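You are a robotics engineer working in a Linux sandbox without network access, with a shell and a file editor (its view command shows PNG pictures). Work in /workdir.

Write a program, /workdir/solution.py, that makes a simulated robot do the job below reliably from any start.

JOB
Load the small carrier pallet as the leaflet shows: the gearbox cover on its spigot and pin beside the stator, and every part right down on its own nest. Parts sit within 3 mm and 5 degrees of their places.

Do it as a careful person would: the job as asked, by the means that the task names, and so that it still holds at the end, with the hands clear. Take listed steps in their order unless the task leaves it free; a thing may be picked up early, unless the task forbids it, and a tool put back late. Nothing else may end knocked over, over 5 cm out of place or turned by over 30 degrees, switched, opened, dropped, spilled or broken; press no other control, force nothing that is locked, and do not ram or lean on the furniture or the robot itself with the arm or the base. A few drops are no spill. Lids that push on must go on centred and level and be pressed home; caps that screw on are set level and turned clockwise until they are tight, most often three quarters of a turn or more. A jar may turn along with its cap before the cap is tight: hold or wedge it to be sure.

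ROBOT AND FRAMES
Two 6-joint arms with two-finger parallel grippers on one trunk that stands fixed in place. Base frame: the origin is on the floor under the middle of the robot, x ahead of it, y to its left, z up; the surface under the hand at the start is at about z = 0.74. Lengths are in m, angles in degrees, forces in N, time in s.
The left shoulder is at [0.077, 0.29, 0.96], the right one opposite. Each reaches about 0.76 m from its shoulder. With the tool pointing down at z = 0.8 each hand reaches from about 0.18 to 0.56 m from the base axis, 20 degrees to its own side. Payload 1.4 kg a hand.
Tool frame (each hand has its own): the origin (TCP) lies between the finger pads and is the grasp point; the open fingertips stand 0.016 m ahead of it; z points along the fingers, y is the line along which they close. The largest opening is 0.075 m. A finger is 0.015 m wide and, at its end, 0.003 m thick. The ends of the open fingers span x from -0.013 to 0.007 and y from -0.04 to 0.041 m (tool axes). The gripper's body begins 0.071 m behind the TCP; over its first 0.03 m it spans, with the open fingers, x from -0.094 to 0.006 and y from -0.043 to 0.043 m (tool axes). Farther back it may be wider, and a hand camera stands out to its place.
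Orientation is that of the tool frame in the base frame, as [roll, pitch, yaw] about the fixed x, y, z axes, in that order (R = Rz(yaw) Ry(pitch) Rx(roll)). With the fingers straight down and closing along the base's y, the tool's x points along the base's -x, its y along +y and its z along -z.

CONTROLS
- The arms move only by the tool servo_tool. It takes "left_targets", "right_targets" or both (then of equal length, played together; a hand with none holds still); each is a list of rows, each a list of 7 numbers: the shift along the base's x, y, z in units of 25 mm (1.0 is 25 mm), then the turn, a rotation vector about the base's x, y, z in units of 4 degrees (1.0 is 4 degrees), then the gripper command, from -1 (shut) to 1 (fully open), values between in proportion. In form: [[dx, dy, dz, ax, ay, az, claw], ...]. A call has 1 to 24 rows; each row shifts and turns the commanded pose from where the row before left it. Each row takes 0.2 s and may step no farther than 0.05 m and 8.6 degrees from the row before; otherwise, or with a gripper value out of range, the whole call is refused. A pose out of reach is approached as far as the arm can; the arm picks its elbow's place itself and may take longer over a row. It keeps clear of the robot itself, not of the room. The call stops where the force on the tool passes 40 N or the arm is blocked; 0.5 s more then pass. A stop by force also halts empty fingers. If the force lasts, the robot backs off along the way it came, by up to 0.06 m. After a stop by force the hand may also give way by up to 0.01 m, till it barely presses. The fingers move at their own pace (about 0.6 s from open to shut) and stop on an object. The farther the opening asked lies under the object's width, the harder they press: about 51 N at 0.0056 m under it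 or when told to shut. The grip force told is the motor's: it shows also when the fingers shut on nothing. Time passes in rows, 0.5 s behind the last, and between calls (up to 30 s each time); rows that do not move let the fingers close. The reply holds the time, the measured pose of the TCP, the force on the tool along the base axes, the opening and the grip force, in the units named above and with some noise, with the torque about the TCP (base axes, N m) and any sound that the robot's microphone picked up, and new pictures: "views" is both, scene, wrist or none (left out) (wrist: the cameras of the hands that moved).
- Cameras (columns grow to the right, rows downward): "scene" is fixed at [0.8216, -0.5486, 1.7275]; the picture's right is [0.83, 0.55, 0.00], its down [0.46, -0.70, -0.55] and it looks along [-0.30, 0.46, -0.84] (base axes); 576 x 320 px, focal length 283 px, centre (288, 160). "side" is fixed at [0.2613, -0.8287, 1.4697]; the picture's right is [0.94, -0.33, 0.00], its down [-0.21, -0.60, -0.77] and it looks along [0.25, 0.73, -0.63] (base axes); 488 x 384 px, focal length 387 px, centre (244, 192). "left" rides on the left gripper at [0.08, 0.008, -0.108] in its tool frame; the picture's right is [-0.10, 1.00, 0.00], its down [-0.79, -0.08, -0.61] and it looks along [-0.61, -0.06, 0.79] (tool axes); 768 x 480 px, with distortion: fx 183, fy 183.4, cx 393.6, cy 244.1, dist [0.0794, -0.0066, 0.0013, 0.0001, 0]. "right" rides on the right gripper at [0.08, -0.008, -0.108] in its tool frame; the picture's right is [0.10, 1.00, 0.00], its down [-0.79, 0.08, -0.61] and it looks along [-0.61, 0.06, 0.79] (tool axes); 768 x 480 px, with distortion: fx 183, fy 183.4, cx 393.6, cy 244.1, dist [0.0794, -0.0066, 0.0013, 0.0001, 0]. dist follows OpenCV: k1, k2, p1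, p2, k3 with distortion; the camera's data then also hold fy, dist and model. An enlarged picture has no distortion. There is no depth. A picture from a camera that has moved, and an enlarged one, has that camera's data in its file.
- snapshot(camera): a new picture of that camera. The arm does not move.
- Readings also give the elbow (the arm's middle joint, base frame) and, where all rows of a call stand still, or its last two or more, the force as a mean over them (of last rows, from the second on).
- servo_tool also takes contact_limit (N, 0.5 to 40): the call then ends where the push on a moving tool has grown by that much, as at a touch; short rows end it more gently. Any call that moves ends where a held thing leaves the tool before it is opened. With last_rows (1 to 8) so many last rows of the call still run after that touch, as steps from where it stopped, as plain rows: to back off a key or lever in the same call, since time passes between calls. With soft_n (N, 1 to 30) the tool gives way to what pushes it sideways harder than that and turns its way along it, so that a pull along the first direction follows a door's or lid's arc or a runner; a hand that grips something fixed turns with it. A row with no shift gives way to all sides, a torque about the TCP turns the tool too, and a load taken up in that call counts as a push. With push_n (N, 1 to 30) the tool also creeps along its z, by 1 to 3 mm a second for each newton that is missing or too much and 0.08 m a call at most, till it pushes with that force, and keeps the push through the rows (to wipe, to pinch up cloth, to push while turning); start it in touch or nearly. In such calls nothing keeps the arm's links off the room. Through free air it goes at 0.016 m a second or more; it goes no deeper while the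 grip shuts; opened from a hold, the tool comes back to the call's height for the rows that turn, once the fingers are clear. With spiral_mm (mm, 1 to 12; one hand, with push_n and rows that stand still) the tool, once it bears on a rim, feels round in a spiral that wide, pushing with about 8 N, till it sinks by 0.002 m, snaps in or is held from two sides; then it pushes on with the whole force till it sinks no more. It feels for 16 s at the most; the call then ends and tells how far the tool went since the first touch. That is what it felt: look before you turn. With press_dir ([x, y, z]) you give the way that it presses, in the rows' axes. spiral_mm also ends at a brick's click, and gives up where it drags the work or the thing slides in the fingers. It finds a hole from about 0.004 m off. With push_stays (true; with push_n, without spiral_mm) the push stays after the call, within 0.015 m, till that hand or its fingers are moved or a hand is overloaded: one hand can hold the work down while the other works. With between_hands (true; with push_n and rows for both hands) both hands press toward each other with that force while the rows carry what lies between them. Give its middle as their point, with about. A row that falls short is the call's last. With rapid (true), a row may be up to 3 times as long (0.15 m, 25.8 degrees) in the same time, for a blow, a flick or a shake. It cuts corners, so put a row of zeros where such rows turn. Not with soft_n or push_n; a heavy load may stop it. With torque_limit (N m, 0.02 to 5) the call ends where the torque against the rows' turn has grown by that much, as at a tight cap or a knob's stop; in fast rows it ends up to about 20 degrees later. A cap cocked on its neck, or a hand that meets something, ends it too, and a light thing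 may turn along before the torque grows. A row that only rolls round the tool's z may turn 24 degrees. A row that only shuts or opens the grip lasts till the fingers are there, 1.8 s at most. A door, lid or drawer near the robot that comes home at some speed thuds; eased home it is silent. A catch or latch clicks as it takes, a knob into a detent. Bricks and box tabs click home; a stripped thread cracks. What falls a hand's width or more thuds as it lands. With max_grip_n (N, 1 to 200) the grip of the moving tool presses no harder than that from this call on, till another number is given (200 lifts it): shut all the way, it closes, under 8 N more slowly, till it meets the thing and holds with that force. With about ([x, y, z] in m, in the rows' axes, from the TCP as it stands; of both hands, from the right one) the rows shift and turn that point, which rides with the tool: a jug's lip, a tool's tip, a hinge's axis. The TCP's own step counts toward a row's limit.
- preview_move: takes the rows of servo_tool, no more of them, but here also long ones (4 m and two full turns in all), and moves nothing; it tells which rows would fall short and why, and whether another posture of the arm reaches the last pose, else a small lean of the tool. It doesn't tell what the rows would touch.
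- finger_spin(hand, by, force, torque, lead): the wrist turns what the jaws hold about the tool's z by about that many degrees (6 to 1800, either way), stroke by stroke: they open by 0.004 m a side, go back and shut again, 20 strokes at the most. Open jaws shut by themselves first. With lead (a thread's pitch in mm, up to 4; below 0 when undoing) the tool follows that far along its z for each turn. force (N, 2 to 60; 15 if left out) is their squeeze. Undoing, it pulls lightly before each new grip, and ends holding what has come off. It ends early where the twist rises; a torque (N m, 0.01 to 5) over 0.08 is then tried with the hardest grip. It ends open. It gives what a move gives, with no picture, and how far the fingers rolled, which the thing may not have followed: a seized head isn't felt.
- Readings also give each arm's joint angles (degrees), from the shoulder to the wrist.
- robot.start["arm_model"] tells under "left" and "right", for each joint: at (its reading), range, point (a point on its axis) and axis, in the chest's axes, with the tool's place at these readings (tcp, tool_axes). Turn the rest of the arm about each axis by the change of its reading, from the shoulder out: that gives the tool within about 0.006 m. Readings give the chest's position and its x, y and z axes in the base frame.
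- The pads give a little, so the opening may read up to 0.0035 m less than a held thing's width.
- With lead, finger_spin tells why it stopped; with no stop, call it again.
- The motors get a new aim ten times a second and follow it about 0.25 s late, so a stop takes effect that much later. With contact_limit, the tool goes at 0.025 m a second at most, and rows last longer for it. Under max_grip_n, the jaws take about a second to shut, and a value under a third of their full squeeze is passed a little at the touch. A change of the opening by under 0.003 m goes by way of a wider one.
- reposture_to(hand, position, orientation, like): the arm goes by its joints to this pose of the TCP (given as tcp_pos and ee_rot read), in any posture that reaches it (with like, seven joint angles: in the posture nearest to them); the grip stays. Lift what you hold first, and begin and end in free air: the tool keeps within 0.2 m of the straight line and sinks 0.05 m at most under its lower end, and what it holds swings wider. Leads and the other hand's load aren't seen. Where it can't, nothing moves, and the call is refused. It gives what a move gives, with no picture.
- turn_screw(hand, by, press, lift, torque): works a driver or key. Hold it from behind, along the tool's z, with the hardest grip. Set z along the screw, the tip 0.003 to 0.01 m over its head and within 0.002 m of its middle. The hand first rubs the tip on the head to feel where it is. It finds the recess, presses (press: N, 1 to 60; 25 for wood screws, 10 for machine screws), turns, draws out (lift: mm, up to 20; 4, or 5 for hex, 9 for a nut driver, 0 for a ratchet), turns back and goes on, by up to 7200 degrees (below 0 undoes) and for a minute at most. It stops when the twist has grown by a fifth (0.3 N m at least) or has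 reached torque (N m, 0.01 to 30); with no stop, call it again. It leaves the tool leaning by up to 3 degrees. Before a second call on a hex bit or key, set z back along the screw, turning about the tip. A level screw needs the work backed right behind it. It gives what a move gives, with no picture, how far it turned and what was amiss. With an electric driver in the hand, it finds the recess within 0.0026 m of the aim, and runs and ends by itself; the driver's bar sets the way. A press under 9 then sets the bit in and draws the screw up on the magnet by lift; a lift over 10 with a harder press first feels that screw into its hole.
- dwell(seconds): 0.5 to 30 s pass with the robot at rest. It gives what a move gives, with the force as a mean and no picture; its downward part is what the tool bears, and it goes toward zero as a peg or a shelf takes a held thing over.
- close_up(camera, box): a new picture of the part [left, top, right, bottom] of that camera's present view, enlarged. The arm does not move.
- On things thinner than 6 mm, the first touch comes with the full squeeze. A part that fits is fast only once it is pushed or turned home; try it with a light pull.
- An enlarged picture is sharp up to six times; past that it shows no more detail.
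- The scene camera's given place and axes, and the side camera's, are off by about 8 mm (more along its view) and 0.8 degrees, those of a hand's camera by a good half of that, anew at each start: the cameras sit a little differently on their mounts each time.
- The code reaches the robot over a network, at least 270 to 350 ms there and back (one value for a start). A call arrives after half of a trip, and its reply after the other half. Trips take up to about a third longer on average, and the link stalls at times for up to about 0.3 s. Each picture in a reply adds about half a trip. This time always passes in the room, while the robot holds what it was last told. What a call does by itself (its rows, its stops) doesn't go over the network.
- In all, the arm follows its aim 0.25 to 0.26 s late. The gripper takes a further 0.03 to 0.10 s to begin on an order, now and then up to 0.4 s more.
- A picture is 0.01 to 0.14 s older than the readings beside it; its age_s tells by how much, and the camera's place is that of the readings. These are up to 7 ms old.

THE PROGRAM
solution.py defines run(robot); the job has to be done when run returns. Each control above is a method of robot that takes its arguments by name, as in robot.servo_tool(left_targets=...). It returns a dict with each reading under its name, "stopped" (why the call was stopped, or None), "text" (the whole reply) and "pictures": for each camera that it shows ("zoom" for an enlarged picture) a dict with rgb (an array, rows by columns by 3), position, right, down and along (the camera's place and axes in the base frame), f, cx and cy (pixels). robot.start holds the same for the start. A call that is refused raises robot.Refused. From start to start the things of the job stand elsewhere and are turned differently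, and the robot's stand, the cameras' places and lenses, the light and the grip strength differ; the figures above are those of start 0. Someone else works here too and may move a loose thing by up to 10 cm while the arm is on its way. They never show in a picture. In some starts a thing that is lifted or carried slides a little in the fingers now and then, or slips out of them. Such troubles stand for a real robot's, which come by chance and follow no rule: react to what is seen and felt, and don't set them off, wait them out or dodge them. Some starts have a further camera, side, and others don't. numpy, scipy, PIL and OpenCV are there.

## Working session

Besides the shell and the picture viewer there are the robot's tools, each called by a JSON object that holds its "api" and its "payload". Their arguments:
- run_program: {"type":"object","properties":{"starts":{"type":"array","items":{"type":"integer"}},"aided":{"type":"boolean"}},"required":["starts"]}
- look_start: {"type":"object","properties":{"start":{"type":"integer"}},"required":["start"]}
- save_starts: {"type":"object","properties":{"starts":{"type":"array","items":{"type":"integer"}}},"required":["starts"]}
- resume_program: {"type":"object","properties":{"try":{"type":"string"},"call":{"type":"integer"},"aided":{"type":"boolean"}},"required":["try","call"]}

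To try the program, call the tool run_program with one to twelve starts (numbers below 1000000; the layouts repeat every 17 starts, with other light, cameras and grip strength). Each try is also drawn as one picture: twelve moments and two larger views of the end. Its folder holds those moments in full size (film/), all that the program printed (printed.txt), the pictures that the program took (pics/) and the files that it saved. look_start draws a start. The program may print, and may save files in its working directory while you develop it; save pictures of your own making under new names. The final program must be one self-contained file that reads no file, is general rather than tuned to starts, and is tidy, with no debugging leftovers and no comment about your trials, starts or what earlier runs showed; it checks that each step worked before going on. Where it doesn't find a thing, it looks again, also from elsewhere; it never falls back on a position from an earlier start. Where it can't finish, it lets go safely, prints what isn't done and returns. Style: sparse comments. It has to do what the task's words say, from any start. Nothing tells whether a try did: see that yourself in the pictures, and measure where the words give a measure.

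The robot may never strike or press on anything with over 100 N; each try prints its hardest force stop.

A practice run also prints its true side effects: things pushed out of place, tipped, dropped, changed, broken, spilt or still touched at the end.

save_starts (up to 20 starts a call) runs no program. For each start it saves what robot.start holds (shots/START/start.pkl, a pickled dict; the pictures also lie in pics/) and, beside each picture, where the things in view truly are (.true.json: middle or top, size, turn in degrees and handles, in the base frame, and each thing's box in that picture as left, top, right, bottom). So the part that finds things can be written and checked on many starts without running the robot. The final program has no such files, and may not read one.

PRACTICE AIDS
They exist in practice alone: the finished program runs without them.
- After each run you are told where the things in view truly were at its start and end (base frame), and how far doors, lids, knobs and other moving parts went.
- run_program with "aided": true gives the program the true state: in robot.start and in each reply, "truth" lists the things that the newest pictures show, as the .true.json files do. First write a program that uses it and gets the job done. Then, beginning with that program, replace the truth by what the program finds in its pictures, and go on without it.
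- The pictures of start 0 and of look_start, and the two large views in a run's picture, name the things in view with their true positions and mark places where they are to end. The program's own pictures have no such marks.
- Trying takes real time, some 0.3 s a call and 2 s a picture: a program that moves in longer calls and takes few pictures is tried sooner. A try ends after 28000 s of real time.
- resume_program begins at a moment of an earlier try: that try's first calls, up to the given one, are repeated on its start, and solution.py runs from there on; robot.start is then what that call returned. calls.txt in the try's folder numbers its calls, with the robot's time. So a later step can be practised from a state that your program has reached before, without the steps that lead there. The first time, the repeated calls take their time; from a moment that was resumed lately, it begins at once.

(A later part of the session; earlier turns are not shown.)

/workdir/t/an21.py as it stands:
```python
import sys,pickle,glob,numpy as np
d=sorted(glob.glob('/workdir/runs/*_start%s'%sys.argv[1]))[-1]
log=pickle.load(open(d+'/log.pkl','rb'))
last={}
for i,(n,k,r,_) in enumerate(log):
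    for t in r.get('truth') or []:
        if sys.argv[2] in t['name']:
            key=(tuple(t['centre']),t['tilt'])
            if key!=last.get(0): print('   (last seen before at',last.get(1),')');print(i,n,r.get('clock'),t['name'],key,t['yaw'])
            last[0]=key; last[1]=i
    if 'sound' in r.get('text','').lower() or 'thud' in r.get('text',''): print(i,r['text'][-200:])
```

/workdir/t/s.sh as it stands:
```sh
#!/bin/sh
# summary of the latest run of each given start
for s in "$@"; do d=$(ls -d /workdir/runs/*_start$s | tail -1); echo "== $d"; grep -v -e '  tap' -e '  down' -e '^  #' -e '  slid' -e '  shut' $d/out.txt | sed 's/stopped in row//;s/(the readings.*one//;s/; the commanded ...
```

{"api": "run_program", "payload": {"starts": [13,16,30,32,19,26,20,22], "aided": true}}

```text
start 13: the program ran to its end; ended at 921 s after 477 calls; force stops 0; side effects: none; picture: runs/027_start13/film.png
truly, at the start (base frame, m): small gearbox cover middle [0.774, 0.434, 0.763], turned 35.0 degrees; small wound stator middle [0.787, -0.33, 0.762], turned -144.0 degrees; small end shield middle [0.499, 0.376, 0.756], turned -52.0 degrees; small drive gear middle [0.5, -0.262, 0.753], turned 154.0 degrees; pinion shaft middle [0.39, -0.056, 0.77], turned 153.0 degrees; finished rotor middle [0.402, -0.36, 0.782], turned -21.0 degrees; wide sealed bearing middle [0.54, -0.488, 0.747], turned 148.0 degrees; narrow sealed bearing middle [0.374, -0.266, 0.745], turned -46.0 degrees; small carrier pallet middle [0.62, 0.05, 0.766], turned -90.0 degrees
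truly, at the end (base frame, m): small gearbox cover middle [0.69, 0.133, 0.801], turned -90.0 degrees; small wound stator middle [0.688, -0.054, 0.789], turned -90.0 degrees; small end shield middle [0.546, 0.168, 0.79], turned -90.0 degrees; small drive gear middle [0.568, 0.058, 0.783], turned -166.0 degrees; pinion shaft middle [0.504, 0.058, 0.794], turned 172.0 degrees; finished rotor middle [0.536, -0.02, 0.806], turned 15.0 degrees; wide sealed bearing middle [0.57, -0.098, 0.777], turned -167.0 degrees; narrow sealed bearing middle [0.506, -0.098, 0.775], turned -26.0 degrees
.6  1.3  2.4 -0.1 -0.2  0.5] truth [688. -54.] 27 -90.0 0
The pallet is loaded.

start 16: the program ran to its end; ended at 850 s after 416 calls; force stops 0; side effects: none; picture: runs/027_start16/film.png
truly, at the start (base frame, m): small gearbox cover middle [0.735, 0.467, 0.763], turned 128.0 degrees; small wound stator middle [0.71, -0.239, 0.762], turned -32.0 degrees; small end shield middle [0.384, 0.41, 0.756], turned -32.0 degrees; small drive gear middle [0.354, -0.118, 0.753], turned 84.0 degrees; pinion shaft middle [0.447, -0.345, 0.77], turned -66.0 degrees; finished rotor middle [0.374, -0.422, 0.782], turned 140.0 degrees; wide sealed bearing middle [0.319, 0.022, 0.747], turned 84.0 degrees; narrow sealed bearing middle [0.46, -0.428, 0.745], turned -78.0 degrees; small carrier pallet middle [0.57, 0.1, 0.766], turned -90.0 degrees
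truly, at the end (base frame, m): small gearbox cover middle [0.64, 0.183, 0.801], turned -90.0 degrees; small wound stator middle [0.639, -0.004, 0.789], turned -89.0 degrees; small end shield middle [0.496, 0.218, 0.79], turned -90.0 degrees; small drive gear middle [0.518, 0.108, 0.783], turned 118.0 degrees; pinion shaft middle [0.454, 0.108, 0.794], turned -14.0 degrees; finished rotor middle [0.486, 0.03, 0.806], turned -160.0 degrees; wide sealed bearing middle [0.52, -0.048, 0.777], turned 63.0 degrees; narrow sealed bearing middle [0.456, -0.048, 0.775], turned -28.0 degrees
.8  1.   0.1 -0.2 -0.1 -0.3] truth [454. 108.] 24 -14.0 0
The pallet is loaded.

start 30: the program ran to its end; ended at 1085 s after 525 calls; force stops 0; side effects: none; picture: runs/027_start30/film.png
truly, at the start (base frame, m): small gearbox cover middle [0.775, 0.434, 0.763], turned 35.0 degrees; small wound stator middle [0.787, -0.331, 0.762], turned -144.0 degrees; small end shield middle [0.499, 0.376, 0.756], turned -52.0 degrees; small drive gear middle [0.499, -0.263, 0.753], turned 154.0 degrees; pinion shaft middle [0.39, -0.056, 0.77], turned 153.0 degrees; finished rotor middle [0.402, -0.36, 0.782], turned -21.0 degrees; wide sealed bearing middle [0.54, -0.488, 0.747], turned 148.0 degrees; narrow sealed bearing middle [0.374, -0.266, 0.745], turned -46.0 degrees; small carrier pallet middle [0.62, 0.05, 0.766], turned -90.0 degrees
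truly, at the end (base frame, m): small gearbox cover middle [0.69, 0.133, 0.801], turned -90.0 degrees; small wound stator middle [0.69, -0.055, 0.789], turned -89.0 degrees; small end shield middle [0.546, 0.168, 0.79], turned -90.0 degrees; small drive gear middle [0.568, 0.058, 0.783], turned -166.0 degrees; pinion shaft middle [0.504, 0.058, 0.794], turned 163.0 degrees; finished rotor middle [0.536, -0.02, 0.806], turned 15.0 degrees; wide sealed bearing middle [0.57, -0.098, 0.777], turned -167.0 degrees; narrow sealed bearing middle [0.506, -0.098, 0.775], turned -26.0 degrees
.3 -0.2  0.   0.2 -0.   0.2] truth [504.  58.] 24 163.0 0
The pallet is loaded.

start 32: the program ran to its end; ended at 1992 s after 837 calls; force stops 3, the hardest at 44 N; side effects: none; picture: runs/027_start32/film.png
truly, at the start (base frame, m): small gearbox cover middle [0.792, 0.352, 0.763], turned -7.0 degrees; small wound stator middle [0.75, -0.362, 0.762], turned -133.0 degrees; small end shield middle [0.383, 0.281, 0.756], turned -30.0 degrees; small drive gear middle [0.406, -0.188, 0.753], turned -176.0 degrees; pinion shaft middle [0.375, -0.372, 0.77], turned 9.0 degrees; finished rotor middle [0.539, -0.287, 0.782], turned -154.0 degrees; wide sealed bearing middle [0.521, -0.409, 0.747], turned -67.0 degrees; narrow sealed bearing middle [0.563, -0.521, 0.745], turned -39.0 degrees; small carrier pallet middle [0.62, 0.0, 0.766], turned -90.0 degrees
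truly, at the end (base frame, m): small gearbox cover middle [0.69, 0.083, 0.801], turned -90.0 degrees; small wound stator middle [0.689, -0.104, 0.789], turned -89.0 degrees; small end shield middle [0.546, 0.118, 0.79], turned -90.0 degrees; small drive gear middle [0.568, 0.008, 0.783], turned -154.0 degrees; pinion shaft middle [0.504, 0.008, 0.794], turned 167.0 degrees; finished rotor middle [0.536, -0.07, 0.806], turned -97.0 degrees; wide sealed bearing middle [0.57, -0.148, 0.777], turned -39.0 degrees; narrow sealed bearing middle [0.506, -0.148, 0.775], turned 8.0 degrees
.3 -0.1 -0.2 -0.1  0.3 -0. ] truth [ 506. -148.] 30 8.0 0
The pallet is loaded.

start 19: the program ran to its end; ended at 1020 s after 522 calls; force stops 0; side effects: none; picture: runs/027_start19/film.png
truly, at the start (base frame, m): small gearbox cover middle [0.752, 0.369, 0.763], turned 27.0 degrees; small wound stator middle [0.794, -0.38, 0.762], turned -121.0 degrees; small end shield middle [0.468, 0.305, 0.756], turned 155.0 degrees; small drive gear middle [0.349, -0.206, 0.753], turned 139.0 degrees; pinion shaft middle [0.454, -0.443, 0.77], turned -102.0 degrees; finished rotor middle [0.408, -0.055, 0.782], turned 164.0 degrees; wide sealed bearing middle [0.496, -0.266, 0.747], turned -143.0 degrees; narrow sealed bearing middle [0.516, -0.376, 0.745], turned 120.0 degrees; small carrier pallet middle [0.62, 0.0, 0.766], turned -90.0 degrees
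truly, at the end (base frame, m): small gearbox cover middle [0.69, 0.083, 0.801], turned -90.0 degrees; small wound stator middle [0.689, -0.104, 0.789], turned -90.0 degrees; small end shield middle [0.546, 0.118, 0.79], turned -90.0 degrees; small drive gear middle [0.568, 0.008, 0.783], turned 163.0 degrees; pinion shaft middle [0.504, 0.008, 0.794], turned -46.0 degrees; finished rotor middle [0.536, -0.07, 0.806], turned 164.0 degrees; wide sealed bearing middle [0.57, -0.148, 0.777], turned -133.0 degrees; narrow sealed bearing middle [0.506, -0.148, 0.775], turned 150.0 degrees
 -0.3  0.1 -0.2  0.4  0. ] truth [ 506. -148.] 30 150.0 0
The pallet is loaded.

start 26: the program ran to its end; ended at 980 s after 485 calls; force stops 0; side effects: none; picture: runs/027_start26/film.png
truly, at the start (base frame, m): small gearbox cover middle [0.625, 0.557, 0.763], turned 81.0 degrees; small wound stator middle [0.776, -0.168, 0.762], turned -171.0 degrees; small end shield middle [0.38, 0.478, 0.756], turned -170.0 degrees; small drive gear middle [0.333, 0.002, 0.753], turned -44.0 degrees; pinion shaft middle [0.501, -0.325, 0.77], turned 54.0 degrees; finished rotor middle [0.574, -0.37, 0.782], turned -95.0 degrees; wide sealed bearing middle [0.31, -0.305, 0.747], turned 119.0 degrees; narrow sealed bearing middle [0.444, -0.272, 0.745], turned -89.0 degrees; small carrier pallet middle [0.57, 0.15, 0.766], turned -90.0 degrees
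truly, at the end (base frame, m): small gearbox cover middle [0.64, 0.233, 0.801], turned -90.0 degrees; small wound stator middle [0.638, 0.046, 0.789], turned -89.0 degrees; small end shield middle [0.496, 0.268, 0.79], turned -90.0 degrees; small drive gear middle [0.518, 0.158, 0.783], turned -15.0 degrees; pinion shaft middle [0.454, 0.158, 0.794], turned 109.0 degrees; finished rotor middle [0.486, 0.08, 0.806], turned -46.0 degrees; wide sealed bearing middle [0.52, 0.002, 0.777], turned -167.0 degrees; narrow sealed bearing middle [0.456, 0.002, 0.775], turned -67.0 degrees
.1  1.1 -0.  -0.6 -0.1  0.4] truth [454. 158.] 24 109.0 0
The pallet is loaded.

start 20: the program ran to its end; ended at 1206 s after 601 calls; force stops 0; side effects: none; picture: runs/027_start20/film.png
truly, at the start (base frame, m): small gearbox cover middle [0.691, 0.373, 0.763], turned -20.0 degrees; small wound stator middle [0.746, -0.343, 0.762], turned -17.0 degrees; small end shield middle [0.484, 0.45, 0.756], turned 78.0 degrees; small drive gear middle [0.451, -0.288, 0.753], turned -41.0 degrees; pinion shaft middle [0.34, -0.387, 0.781], turned 93.0 degrees; finished rotor middle [0.562, -0.176, 0.768], turned -4.0 degrees; wide sealed bearing middle [0.332, -0.175, 0.747], turned 102.0 degrees; narrow sealed bearing middle [0.33, -0.398, 0.745], turned 51.0 degrees; small carrier pallet middle [0.57, 0.05, 0.766], turned -90.0 degrees
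truly, at the end (base frame, m): small gearbox cover middle [0.64, 0.134, 0.801], turned -90.0 degrees; small wound stator middle [0.639, -0.055, 0.789], turned -89.0 degrees; small end shield middle [0.495, 0.169, 0.79], turned -90.0 degrees; small drive gear middle [0.518, 0.058, 0.783], turned -1.0 degrees; pinion shaft middle [0.454, 0.058, 0.794], turned 29.0 degrees; finished rotor middle [0.486, -0.02, 0.806], turned -88.0 degrees; wide sealed bearing middle [0.52, -0.098, 0.777], turned 103.0 degrees; narrow sealed bearing middle [0.456, -0.098, 0.775], turned 82.0 degrees
0.  -0.9  0.4  0.3  0.1 -0.4] truth [454.  58.] 24 29.0 0
The pallet is loaded.

start 22: the program ran to its end; ended at 858 s after 441 calls; force stops 0; side effects: none; picture: runs/027_start22/film.png
truly, at the start (base frame, m): small gearbox cover middle [0.771, 0.369, 0.763], turned 20.0 degrees; small wound stator middle [0.708, -0.356, 0.762], turned 38.0 degrees; small end shield middle [0.494, 0.352, 0.756], turned 36.0 degrees; small drive gear middle [0.3, -0.2, 0.753], turned 152.0 degrees; pinion shaft middle [0.296, -0.368, 0.77], turned -163.0 degrees; finished rotor middle [0.334, -0.064, 0.782], turned -144.0 degrees; wide sealed bearing middle [0.403, -0.518, 0.747], turned -76.0 degrees; narrow sealed bearing middle [0.438, -0.246, 0.745], turned 101.0 degrees; small carrier pallet middle [0.57, 0.0, 0.766], turned -90.0 degrees
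truly, at the end (base frame, m): small gearbox cover middle [0.64, 0.083, 0.801], turned -90.0 degrees; small wound stator middle [0.639, -0.105, 0.789], turned -89.0 degrees; small end shield middle [0.496, 0.118, 0.79], turned -90.0 degrees; small drive gear middle [0.518, 0.008, 0.783], turned 138.0 degrees; pinion shaft middle [0.454, 0.008, 0.794], turned -77.0 degrees; finished rotor middle [0.486, -0.07, 0.806], turned -158.0 degrees; wide sealed bearing middle [0.52, -0.148, 0.777], turned -26.0 degrees; narrow sealed bearing middle [0.456, -0.148, 0.775], turned 97.0 degrees
  -0.5  0.1 -0.   0.2 -0. ] truth [ 456. -148.] 30 97.0 0
The pallet is loaded.
```

```bash
cd /workdir; ls; wc -l src/*.py; cat t/mk.sh; N=70 t/s.sh 32
```

```text
pics
runs
shots
solution.py
src
start0
t
  154 src/a_geom.py
   96 src/b_shape.py
  186 src/c_models.py
  181 src/d_view.py
  237 src/e_arm.py
  107 src/f_find.py
  149 src/g_plan.py
  448 src/h_job.py
 1558 total
cd /workdir; cat src/*.py t/rec.py > solution.py; python3 -c "import ast;ast.parse(open('solution.py').read())"
== /workdir/runs/027_start32
  hooked [-1.1 -0.4 -1.8 -0.3 0.5 -0.1] [7 75 47 4 1 -84.] 52
  pulled [-4.5 1.3 -4.7 0.3 1.2 0.1] [0.1 0.5 0.7 3.8 -0.5 0.7]
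plan cover 7.4/4.4 here 2.1 left tilt 60 [0 40.] [69 105 38 0.]
  settle 8 [-0.1 0.2 -0.5 -0.1 -0.4 0 ]
plan stator 9.4/9.4 here 7.0 right tilt 50 [-42.5 26 ] [69 -105 27 0.]
plan rotor 1.3/1.2 here 0.4 right tilt 20 [0 54.] [-83 -70 24 55.]
plan gear 2.5/1.8 here 0.3 right tilt 35 [0 30.] [-51 8 30 25.]
plan shield 1.4/1.1 here 0.2 left tilt 20 [0 30.] [-75 118 34 0.]
plan wide bearing 2.9/2.8 here 1.0 right tilt 20 [0 47.] [-49 -148 30 30.]
plan narrow bearing 3.2/3.0 here 1.4 right tilt 20 [0 35.] [-113 -148 30 50.]
plan pinion 1.3/1.0 here 0.1 right tilt 25 [0 14.] [-115 8 24 55.]
pinion: it is not where it was
plan pinion 14.0/2.7 here 1.2 right tilt 105 [0 14.] [-276 -270 15 -147.]
pinion: the fingers did not close on it
plan pinion 14.1/2.9 here 1.3 right tilt 105 [0 14.] [-276 -270 15 -145.]
pinion: it is not where it was
plan pinion 13.9/2.6 here 1.0 right tilt 105 [0 14.] [-268 -333 15 174.]
pinion: the fingers did not close on it
plan pinion 14.0/2.7 here 1.1 right tilt 105 [0 14.] [-268 -332 15 175.]
pinion: the fingers did not close on it
plan pinion 14.2/2.9 here 1.3 right tilt 105 [0 14.] [-271 -331 15 -179.]
pinion: the fingers did not close on it
plan pinion 7.6/2.4 here 0.8 right tilt 65 [0 14.] [-115 8 24 -35.]
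pinion: it is not where it was
plan pinion 14.1/2.8 here 1.2 right tilt 105 [0 14.] [-267 -333 15 141.]
pinion: the fingers did not close on it
plan pinion 14.0/2.6 here 1.1 right tilt 105 [0 14.] [-267 -333 15 138.]
pinion: the fingers did not close on it
plan pinion 14.0/2.7 here 1.1 right tilt 105 [0 14.] [-268 -332 15 140.]
pinion: the fingers did not close on it
plan pinion 13.5/2.3 here 0.7 right tilt 90 [0 14.] [-210 -332 15 150.]
pinion: the fingers did not close on it
plan pinion 9.6/2.4 here 0.8 right tilt 65 [0 14.] [-115 8 24 -60.]
  settle 18 [-3.2 0.7 -11.4 0.6 0.5 -0.1]
pinion: the fingers do not get round it
plan pinion 14.3/3.0 here 1.4 right tilt 105 [0 14.] [-269 -332 15 149.]
pinion: the fingers did not close on it
plan pinion 13.2/2.5 here 1.0 right tilt 65 [0 14.] [-115 8 24 -55.]
  settle 18 [-5.7 0.1 -11.6 0.6 0.5 -0.7]
pinion: the fingers do not get round it
plan pinion 14.4/3.1 here 1.5 right tilt 105 [0 14.] [-269 -332 15 152.]
pinion: the fingers did not close on it
plan pinion 9.3/2.4 here 0.8 right tilt 65 [0 14.] [-115 8 24 -60.]
  settle 18 [-3.5 1 -10.3 0.5 1.5 0.4]
pinion: the fingers do not get round it
plan pinion 14.4/3.1 here 1.5 right tilt 105 [0 14.] [-213 -331 15 158.]
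pinion: the fingers did not close on it
plan pinion 10.9/2.5 here 0.9 right tilt 65 [0 14.] [-115 8 24 -55.]
STOP  2 (right hand): the force on the tool passed its limit at 40 N  [6.5 35.8 145.4 -17.2 45.2 -115.3]
STOP  2 (right hand): the force on the tool passed its limit at 40 N  [6.5 35.9 145.5 -17.4 45.7 -115.4]
STOP  2 (right hand): the force on the tool passed its limit at 44 N  [6.5 35.8 145.6 -17 46.4 -115.5]
pinion: the arm is held up
plan pinion 14.2/2.9 here 1.4 right tilt 105 [0 14.] [-217 -270 15 173.]
pinion: the fingers did not close on it
plan pinion 13.4/2.2 here 0.7 right tilt 90 [0 14.] [-217 -270 15 173.]
pinion: the fingers did not close on it
plan pinion 13.3/2.1 here 0.6 right tilt 90 [0 14.] [-215 -270 15 151.]
pinion: the fingers did not close on it
plan pinion 13.5/2.3 here 0.8 right tilt 90 [0 14.] [-215 -270 15 156.]
pinion: the fingers did not close on it
plan pinion 13.5/2.3 here 0.8 right tilt 90 [0 14.] [-216 -270 15 157.]
pinion: the fingers did not close on it
plan pinion 13.5/2.3 here 0.8 right tilt 90 [0 14.] [-216 -270 15 157.]
pinion: the fingers did not close on it
plan pinion 13.4/2.3 here 0.7 right tilt 90 [0 14.] [-216 -270 15 158.]
pinion: the fingers did not close on it
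plan pinion 13.3/2.2 here 0.7 right tilt 90 [0 14.] [-216 -270 15 158.]
plan pinion 4.9/2.2 here 0.6 right tilt 65 [0 14.] [-115 8 24 -65.]
STOP  9 (right hand): the held thing left the tool [-20.7 22.1 110.8 50.3 -20.8 74.2]
pinion: it slipped out of the fingers
```

```bash
cd /workdir; python3 t/an21.py 32 pinion; cat t/s.sh
```

```text
   (last seen before at None )
0 start 0.0 pinion shaft ((0.375, -0.372, 0.77), 0) 9.0
   (last seen before at 361 )
362 servo_tool 717.0 pinion shaft ((0.332, -0.434, 0.755), 108) -51.0
   (last seen before at 373 )
374 servo_tool 751.6 pinion shaft ((0.333, -0.435, 0.755), 107) -53.0
   (last seen before at 375 )
376 servo_tool 754.5 pinion shaft ((0.332, -0.435, 0.755), 107) -53.0
   (last seen before at 377 )
378 servo_tool 761.9 pinion shaft ((0.342, -0.439, 0.755), 108) -120.0
   (last seen before at 391 )
392 servo_tool 812.5 pinion shaft ((0.34, -0.439, 0.755), 107) -73.0
   (last seen before at 392 )
393 servo_tool 813.7 pinion shaft ((0.34, -0.439, 0.755), 108) -57.0
   (last seen before at 393 )
394 servo_tool 815.0 pinion shaft ((0.342, -0.44, 0.755), 107) -71.0
   (last seen before at 397 )
398 servo_tool 824.9 pinion shaft ((0.345, -0.441, 0.755), 108) -104.0
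   (last seen before at 403 )
404 servo_tool 844.8 pinion shaft ((0.344, -0.441, 0.755), 108) -44.0
   (last seen before at 405 )
406 servo_tool 847.8 pinion shaft ((0.344, -0.44, 0.755), 107) -38.0
   (last seen before at 406 )
407 servo_tool 853.5 pinion shaft ((0.351, -0.442, 0.755), 107) -61.0
   (last seen before at 414 )
415 servo_tool 876.8 pinion shaft ((0.35, -0.442, 0.755), 107) -54.0
   (last seen before at 415 )
416 servo_tool 878.4 pinion shaft ((0.351, -0.442, 0.755), 107) -53.0
   (last seen before at 416 )
417 servo_tool 880.1 pinion shaft ((0.352, -0.442, 0.755), 107) -60.0
   (last seen before at 417 )
418 servo_tool 885.7 pinion shaft ((0.365, -0.442, 0.755), 108) -151.0
   (last seen before at 431 )
432 servo_tool 934.1 pinion shaft ((0.365, -0.442, 0.755), 107) -151.0
   (last seen before at 432 )
433 servo_tool 935.3 pinion shaft ((0.364, -0.442, 0.755), 108) -143.0
   (last seen before at 435 )
436 servo_tool 944.4 pinion shaft ((0.367, -0.442, 0.755), 107) -150.0
   (last seen before at 441 )
442 servo_tool 966.7 pinion shaft ((0.367, -0.442, 0.755), 108) -147.0
   (last seen before at 443 )
444 servo_tool 969.6 pinion shaft ((0.367, -0.442, 0.755), 107) -140.0
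   (last seen before at 444 )
445 servo_tool 971.0 pinion shaft ((0.367, -0.442, 0.755), 108) -139.0
   (last seen before at 445 )
446 servo_tool 976.7 pinion shaft ((0.37, -0.442, 0.755), 107) -147.0
   (last seen before at 451 )
452 servo_tool 998.9 pinion shaft ((0.369, -0.442, 0.755), 108) -143.0
   (last seen before at 452 )
453 servo_tool 1000.1 pinion shaft ((0.369, -0.442, 0.755), 107) -129.0
   (last seen before at 453 )
454 servo_tool 1001.7 pinion shaft ((0.369, -0.442, 0.755), 108) -129.0
   (last seen before at 454 )
455 servo_tool 1003.2 pinion shaft ((0.369, -0.441, 0.755), 107) -115.0
   (last seen before at 455 )
456 servo_tool 1008.8 pinion shaft ((0.372, -0.441, 0.755), 108) -134.0
   (last seen before at 482 )
483 servo_tool 1115.2 pinion shaft ((0.37, -0.441, 0.755), 107) -123.0
   (last seen before at 483 )
484 servo_tool 1120.8 pinion shaft ((0.369, -0.441, 0.755), 107) -118.0
   (last seen before at 516 )
517 servo_tool 1209.4 pinion shaft ((0.369, -0.442, 0.755), 108) -56.0
   (last seen before at 517 )
518 servo_tool 1210.7 pinion shaft ((0.371, -0.441, 0.755), 108) -27.0
   (last seen before at 518 )
519 servo_tool 1211.9 pinion shaft ((0.369, -0.442, 0.755), 108) -20.0
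   (last seen before at 520 )
521 servo_tool 1214.9 pinion shaft ((0.369, -0.441, 0.755), 107) -13.0
   (last seen before at 521 )
522 servo_tool 1220.8 pinion shaft ((0.372, -0.44, 0.755), 108) -21.0
   (last seen before at 553 )
554 servo_tool 1304.1 pinion shaft ((0.371, -0.441, 0.755), 107) -13.0
   (last seen before at 554 )
555 servo_tool 1305.4 pinion shaft ((0.371, -0.44, 0.755), 108) 0.0
   (last seen before at 555 )
556 servo_tool 1306.6 pinion shaft ((0.374, -0.44, 0.755), 107) -1.0
   (last seen before at 556 )
557 servo_tool 1307.8 pinion shaft ((0.371, -0.439, 0.755), 107) -1.0
   (last seen before at 557 )
558 servo_tool 1309.0 pinion shaft ((0.372, -0.44, 0.755), 107) -2.0
   (last seen before at 558 )
559 servo_tool 1310.6 pinion shaft ((0.372, -0.439, 0.755), 107) -2.0
   (last seen before at 596 )
597 servo_tool 1398.8 pinion shaft ((0.371, -0.44, 0.755), 108) 6.0
   (last seen before at 597 )
598 servo_tool 1400.0 pinion shaft ((0.374, -0.439, 0.755), 107) 17.0
   (last seen before at 598 )
599 servo_tool 1401.2 pinion shaft ((0.372, -0.44, 0.755), 108) 18.0
   (last seen before at 599 )
600 servo_tool 1402.4 pinion shaft ((0.371, -0.44, 0.755), 108) 18.0
   (last seen before at 601 )
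602 servo_tool 1405.2 pinion shaft ((0.372, -0.44, 0.755), 108) 18.0
   (last seen before at 602 )
603 servo_tool 1407.1 pinion shaft ((0.371, -0.44, 0.755), 107) 19.0
   (last seen before at 603 )
604 servo_tool 1413.0 pinion shaft ((0.377, -0.438, 0.755), 108) 18.0
   (last seen before at 634 )
635 servo_tool 1500.0 pinion shaft ((0.377, -0.438, 0.755), 107) 18.0
   (last seen before at 647 )
648 servo_tool 1536.1 pinion shaft ((0.377, -0.439, 0.755), 108) 20.0
   (last seen before at 648 )
649 servo_tool 1537.7 pinion shaft ((0.373, -0.44, 0.755), 107) 20.0
   (last seen before at 649 )
650 servo_tool 1543.3 pinion shaft ((0.375, -0.44, 0.755), 108) 20.0
   (last seen before at 665 )
666 servo_tool 1598.9 pinion shaft ((0.375, -0.439, 0.755), 108) 20.0
   (last seen before at 666 )
667 servo_tool 1600.1 pinion shaft ((0.375, -0.44, 0.755), 108) 20.0
   (last seen before at 667 )
668 servo_tool 1601.3 pinion shaft ((0.375, -0.44, 0.755), 107) 21.0
   (last seen before at 668 )
669 servo_tool 1602.5 pinion shaft ((0.375, -0.44, 0.755), 108) 21.0
   (last seen before at 671 )
672 servo_tool 1607.3 pinion shaft ((0.376, -0.44, 0.755), 108) 21.0
   (last seen before at 679 )
680 servo_tool 1633.5 pinion shaft ((0.375, -0.44, 0.755), 108) 21.0
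   (last seen before at 681 )
682 servo_tool 1636.4 pinion shaft ((0.377, -0.441, 0.756), 108) 21.0
   (last seen before at 682 )
683 servo_tool 1638.0 pinion shaft ((0.377, -0.441, 0.755), 108) 21.0
   (last seen before at 691 )
692 servo_tool 1669.0 pinion shaft ((0.378, -0.441, 0.755), 108) 22.0
   (last seen before at 712 )
713 servo_tool 1736.8 pinion shaft ((0.379, -0.441, 0.755), 108) 22.0
   (last seen before at 713 )
714 servo_tool 1738.5 pinion shaft ((0.381, -0.44, 0.755), 107) 21.0
   (last seen before at 714 )
715 servo_tool 1744.1 pinion shaft ((0.382, -0.44, 0.755), 107) 21.0
   (last seen before at 720 )
721 servo_tool 1767.1 pinion shaft ((0.383, -0.439, 0.755), 107) 22.0
   (last seen before at 723 )
724 servo_tool 1771.1 pinion shaft ((0.386, -0.446, 0.757), 82) 34.0
   (last seen before at 724 )
725 servo_tool 1774.0 pinion shaft ((0.388, -0.446, 0.784), 82) 34.0
   (last seen before at 726 )
727 servo_tool 1781.4 pinion shaft ((0.391, -0.376, 0.835), 76) 109.0
   (last seen before at 727 )
728 servo_tool 1787.2 pinion shaft ((0.401, -0.301, 0.792), 90) 172.0
   (last seen before at 728 )
729 servo_tool 1788.8 pinion shaft ((0.401, -0.301, 0.788), 90) 172.0
   (last seen before at 731 )
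732 servo_tool 1793.0 pinion shaft ((0.402, -0.3, 0.767), 90) 172.0
   (last seen before at 732 )
733 servo_tool 1794.2 pinion shaft ((0.397, -0.299, 0.757), 90) 172.0
   (last seen before at 733 )
734 servo_tool 1795.4 pinion shaft ((0.4, -0.3, 0.763), 90) 172.0
   (last seen before at 734 )
735 servo_tool 1796.7 pinion shaft ((0.399, -0.301, 0.762), 90) 172.0
   (last seen before at 737 )
738 servo_tool 1799.2 pinion shaft ((0.398, -0.301, 0.757), 90) 173.0
   (last seen before at 742 )
743 servo_tool 1805.5 pinion shaft ((0.392, -0.3, 0.755), 90) 173.0
   (last seen before at 743 )
744 servo_tool 1809.5 pinion shaft ((0.411, -0.302, 0.756), 90) 173.0
   (last seen before at 753 )
754 servo_tool 1831.3 pinion shaft ((0.411, -0.303, 0.756), 90) 174.0
   (last seen before at 754 )
755 servo_tool 1834.1 pinion shaft ((0.413, -0.303, 0.783), 90) 174.0
   (last seen before at 756 )
757 servo_tool 1837.6 pinion shaft ((0.413, -0.395, 0.756), 90) -48.0
   (last seen before at 757 )
758 reposture_to 1838.7 pinion shaft ((0.413, -0.396, 0.756), 90) -48.0
   (last seen before at 778 )
779 servo_tool 1884.4 pinion shaft ((0.414, -0.396, 0.756), 90) -47.0
   (last seen before at 779 )
780 servo_tool 1887.2 pinion shaft ((0.414, -0.396, 0.785), 90) -47.0
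   (last seen before at 781 )
782 servo_tool 1893.9 pinion shaft ((0.42, -0.264, 0.822), 70) 55.0
   (last seen before at 782 )
783 servo_tool 1899.5 pinion shaft ((0.46, -0.062, 0.835), 10) 158.0
   (last seen before at 783 )
784 servo_tool 1902.8 pinion shaft ((0.503, 0.008, 0.845), 1) 166.0
   (last seen before at 786 )
787 servo_tool 1907.0 pinion shaft ((0.503, 0.007, 0.821), 1) 166.0
   (last seen before at 787 )
788 servo_tool 1908.2 pinion shaft ((0.5, 0.005, 0.809), 2) 166.0
   (last seen before at 788 )
789 servo_tool 1909.4 pinion shaft ((0.501, 0.005, 0.809), 1) 166.0
   (last seen before at 789 )
790 servo_tool 1910.6 pinion shaft ((0.502, 0.006, 0.812), 1) 166.0
   (last seen before at 792 )
793 servo_tool 1914.7 pinion shaft ((0.502, 0.005, 0.813), 1) 167.0
   (last seen before at 793 )
794 servo_tool 1916.0 pinion shaft ((0.502, 0.007, 0.812), 1) 166.0
   (last seen before at 794 )
795 servo_tool 1917.2 pinion shaft ((0.502, 0.006, 0.809), 1) 167.0
   (last seen before at 795 )
796 servo_tool 1918.4 pinion shaft ((0.502, 0.007, 0.807), 1) 167.0
   (last seen before at 796 )
797 servo_tool 1919.6 pinion shaft ((0.503, 0.007, 0.807), 1) 167.0
   (last seen before at 797 )
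798 servo_tool 1920.8 pinion shaft ((0.503, 0.007, 0.806), 0) 167.0
   (last seen before at 799 )
800 servo_tool 1923.2 pinion shaft ((0.503, 0.008, 0.806), 0) 167.0
   (last seen before at 802 )
803 servo_tool 1926.9 pinion shaft ((0.504, 0.008, 0.806), 0) 167.0
   (last seen before at 803 )
804 servo_tool 1928.1 pinion shaft ((0.503, 0.008, 0.806), 0) 167.0
   (last seen before at 804 )
805 servo_tool 1929.4 pinion shaft ((0.504, 0.008, 0.803), 0) 167.0
   (last seen before at 806 )
807 servo_tool 1932.1 pinion shaft ((0.501, 0.006, 0.811), 0) 167.0
   (last seen before at 807 )
808 servo_tool 1933.3 pinion shaft ((0.502, 0.007, 0.807), 0) 167.0
   (last seen before at 808 )
809 servo_tool 1934.6 pinion shaft ((0.503, 0.007, 0.807), 0) 167.0
   (last seen before at 809 )
810 servo_tool 1935.8 pinion shaft ((0.503, 0.007, 0.806), 0) 167.0
   (last seen before at 810 )
811 servo_tool 1937.0 pinion shaft ((0.503, 0.008, 0.806), 0) 167.0
   (last seen before at 813 )
814 servo_tool 1940.7 pinion shaft ((0.504, 0.008, 0.805), 0) 167.0
   (last seen before at 816 )
817 servo_tool 1944.4 pinion shaft ((0.504, 0.008, 0.804), 0) 167.0
   (last seen before at 818 )
819 servo_tool 1946.9 pinion shaft ((0.504, 0.008, 0.803), 0) 167.0
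   (last seen before at 819 )
820 servo_tool 1948.1 pinion shaft ((0.504, 0.008, 0.802), 0) 167.0
   (last seen before at 821 )
822 servo_tool 1950.7 pinion shaft ((0.504, 0.008, 0.8), 0) 167.0
   (last seen before at 823 )
824 servo_tool 1953.1 pinion shaft ((0.504, 0.008, 0.794), 0) 167.0
#!/bin/sh
# summary of the latest run of each given start
for s in "$@"; do d=$(ls -d /workdir/runs/*_start$s | tail -1); echo "== $d"; grep -v -e '  tap' -e '  down' -e '^  #' -e '  slid' -e '  shut' $d/out.txt | sed 's/stopped in row//;s/(the readings.*one//;s/; the commanded.*one//;s/\. / /g' | sed '/^plan/s/\] \[[^]]*\] \[[^]]*\]$/]/' | cut -c1-150 | head -${N:-40}; done
```

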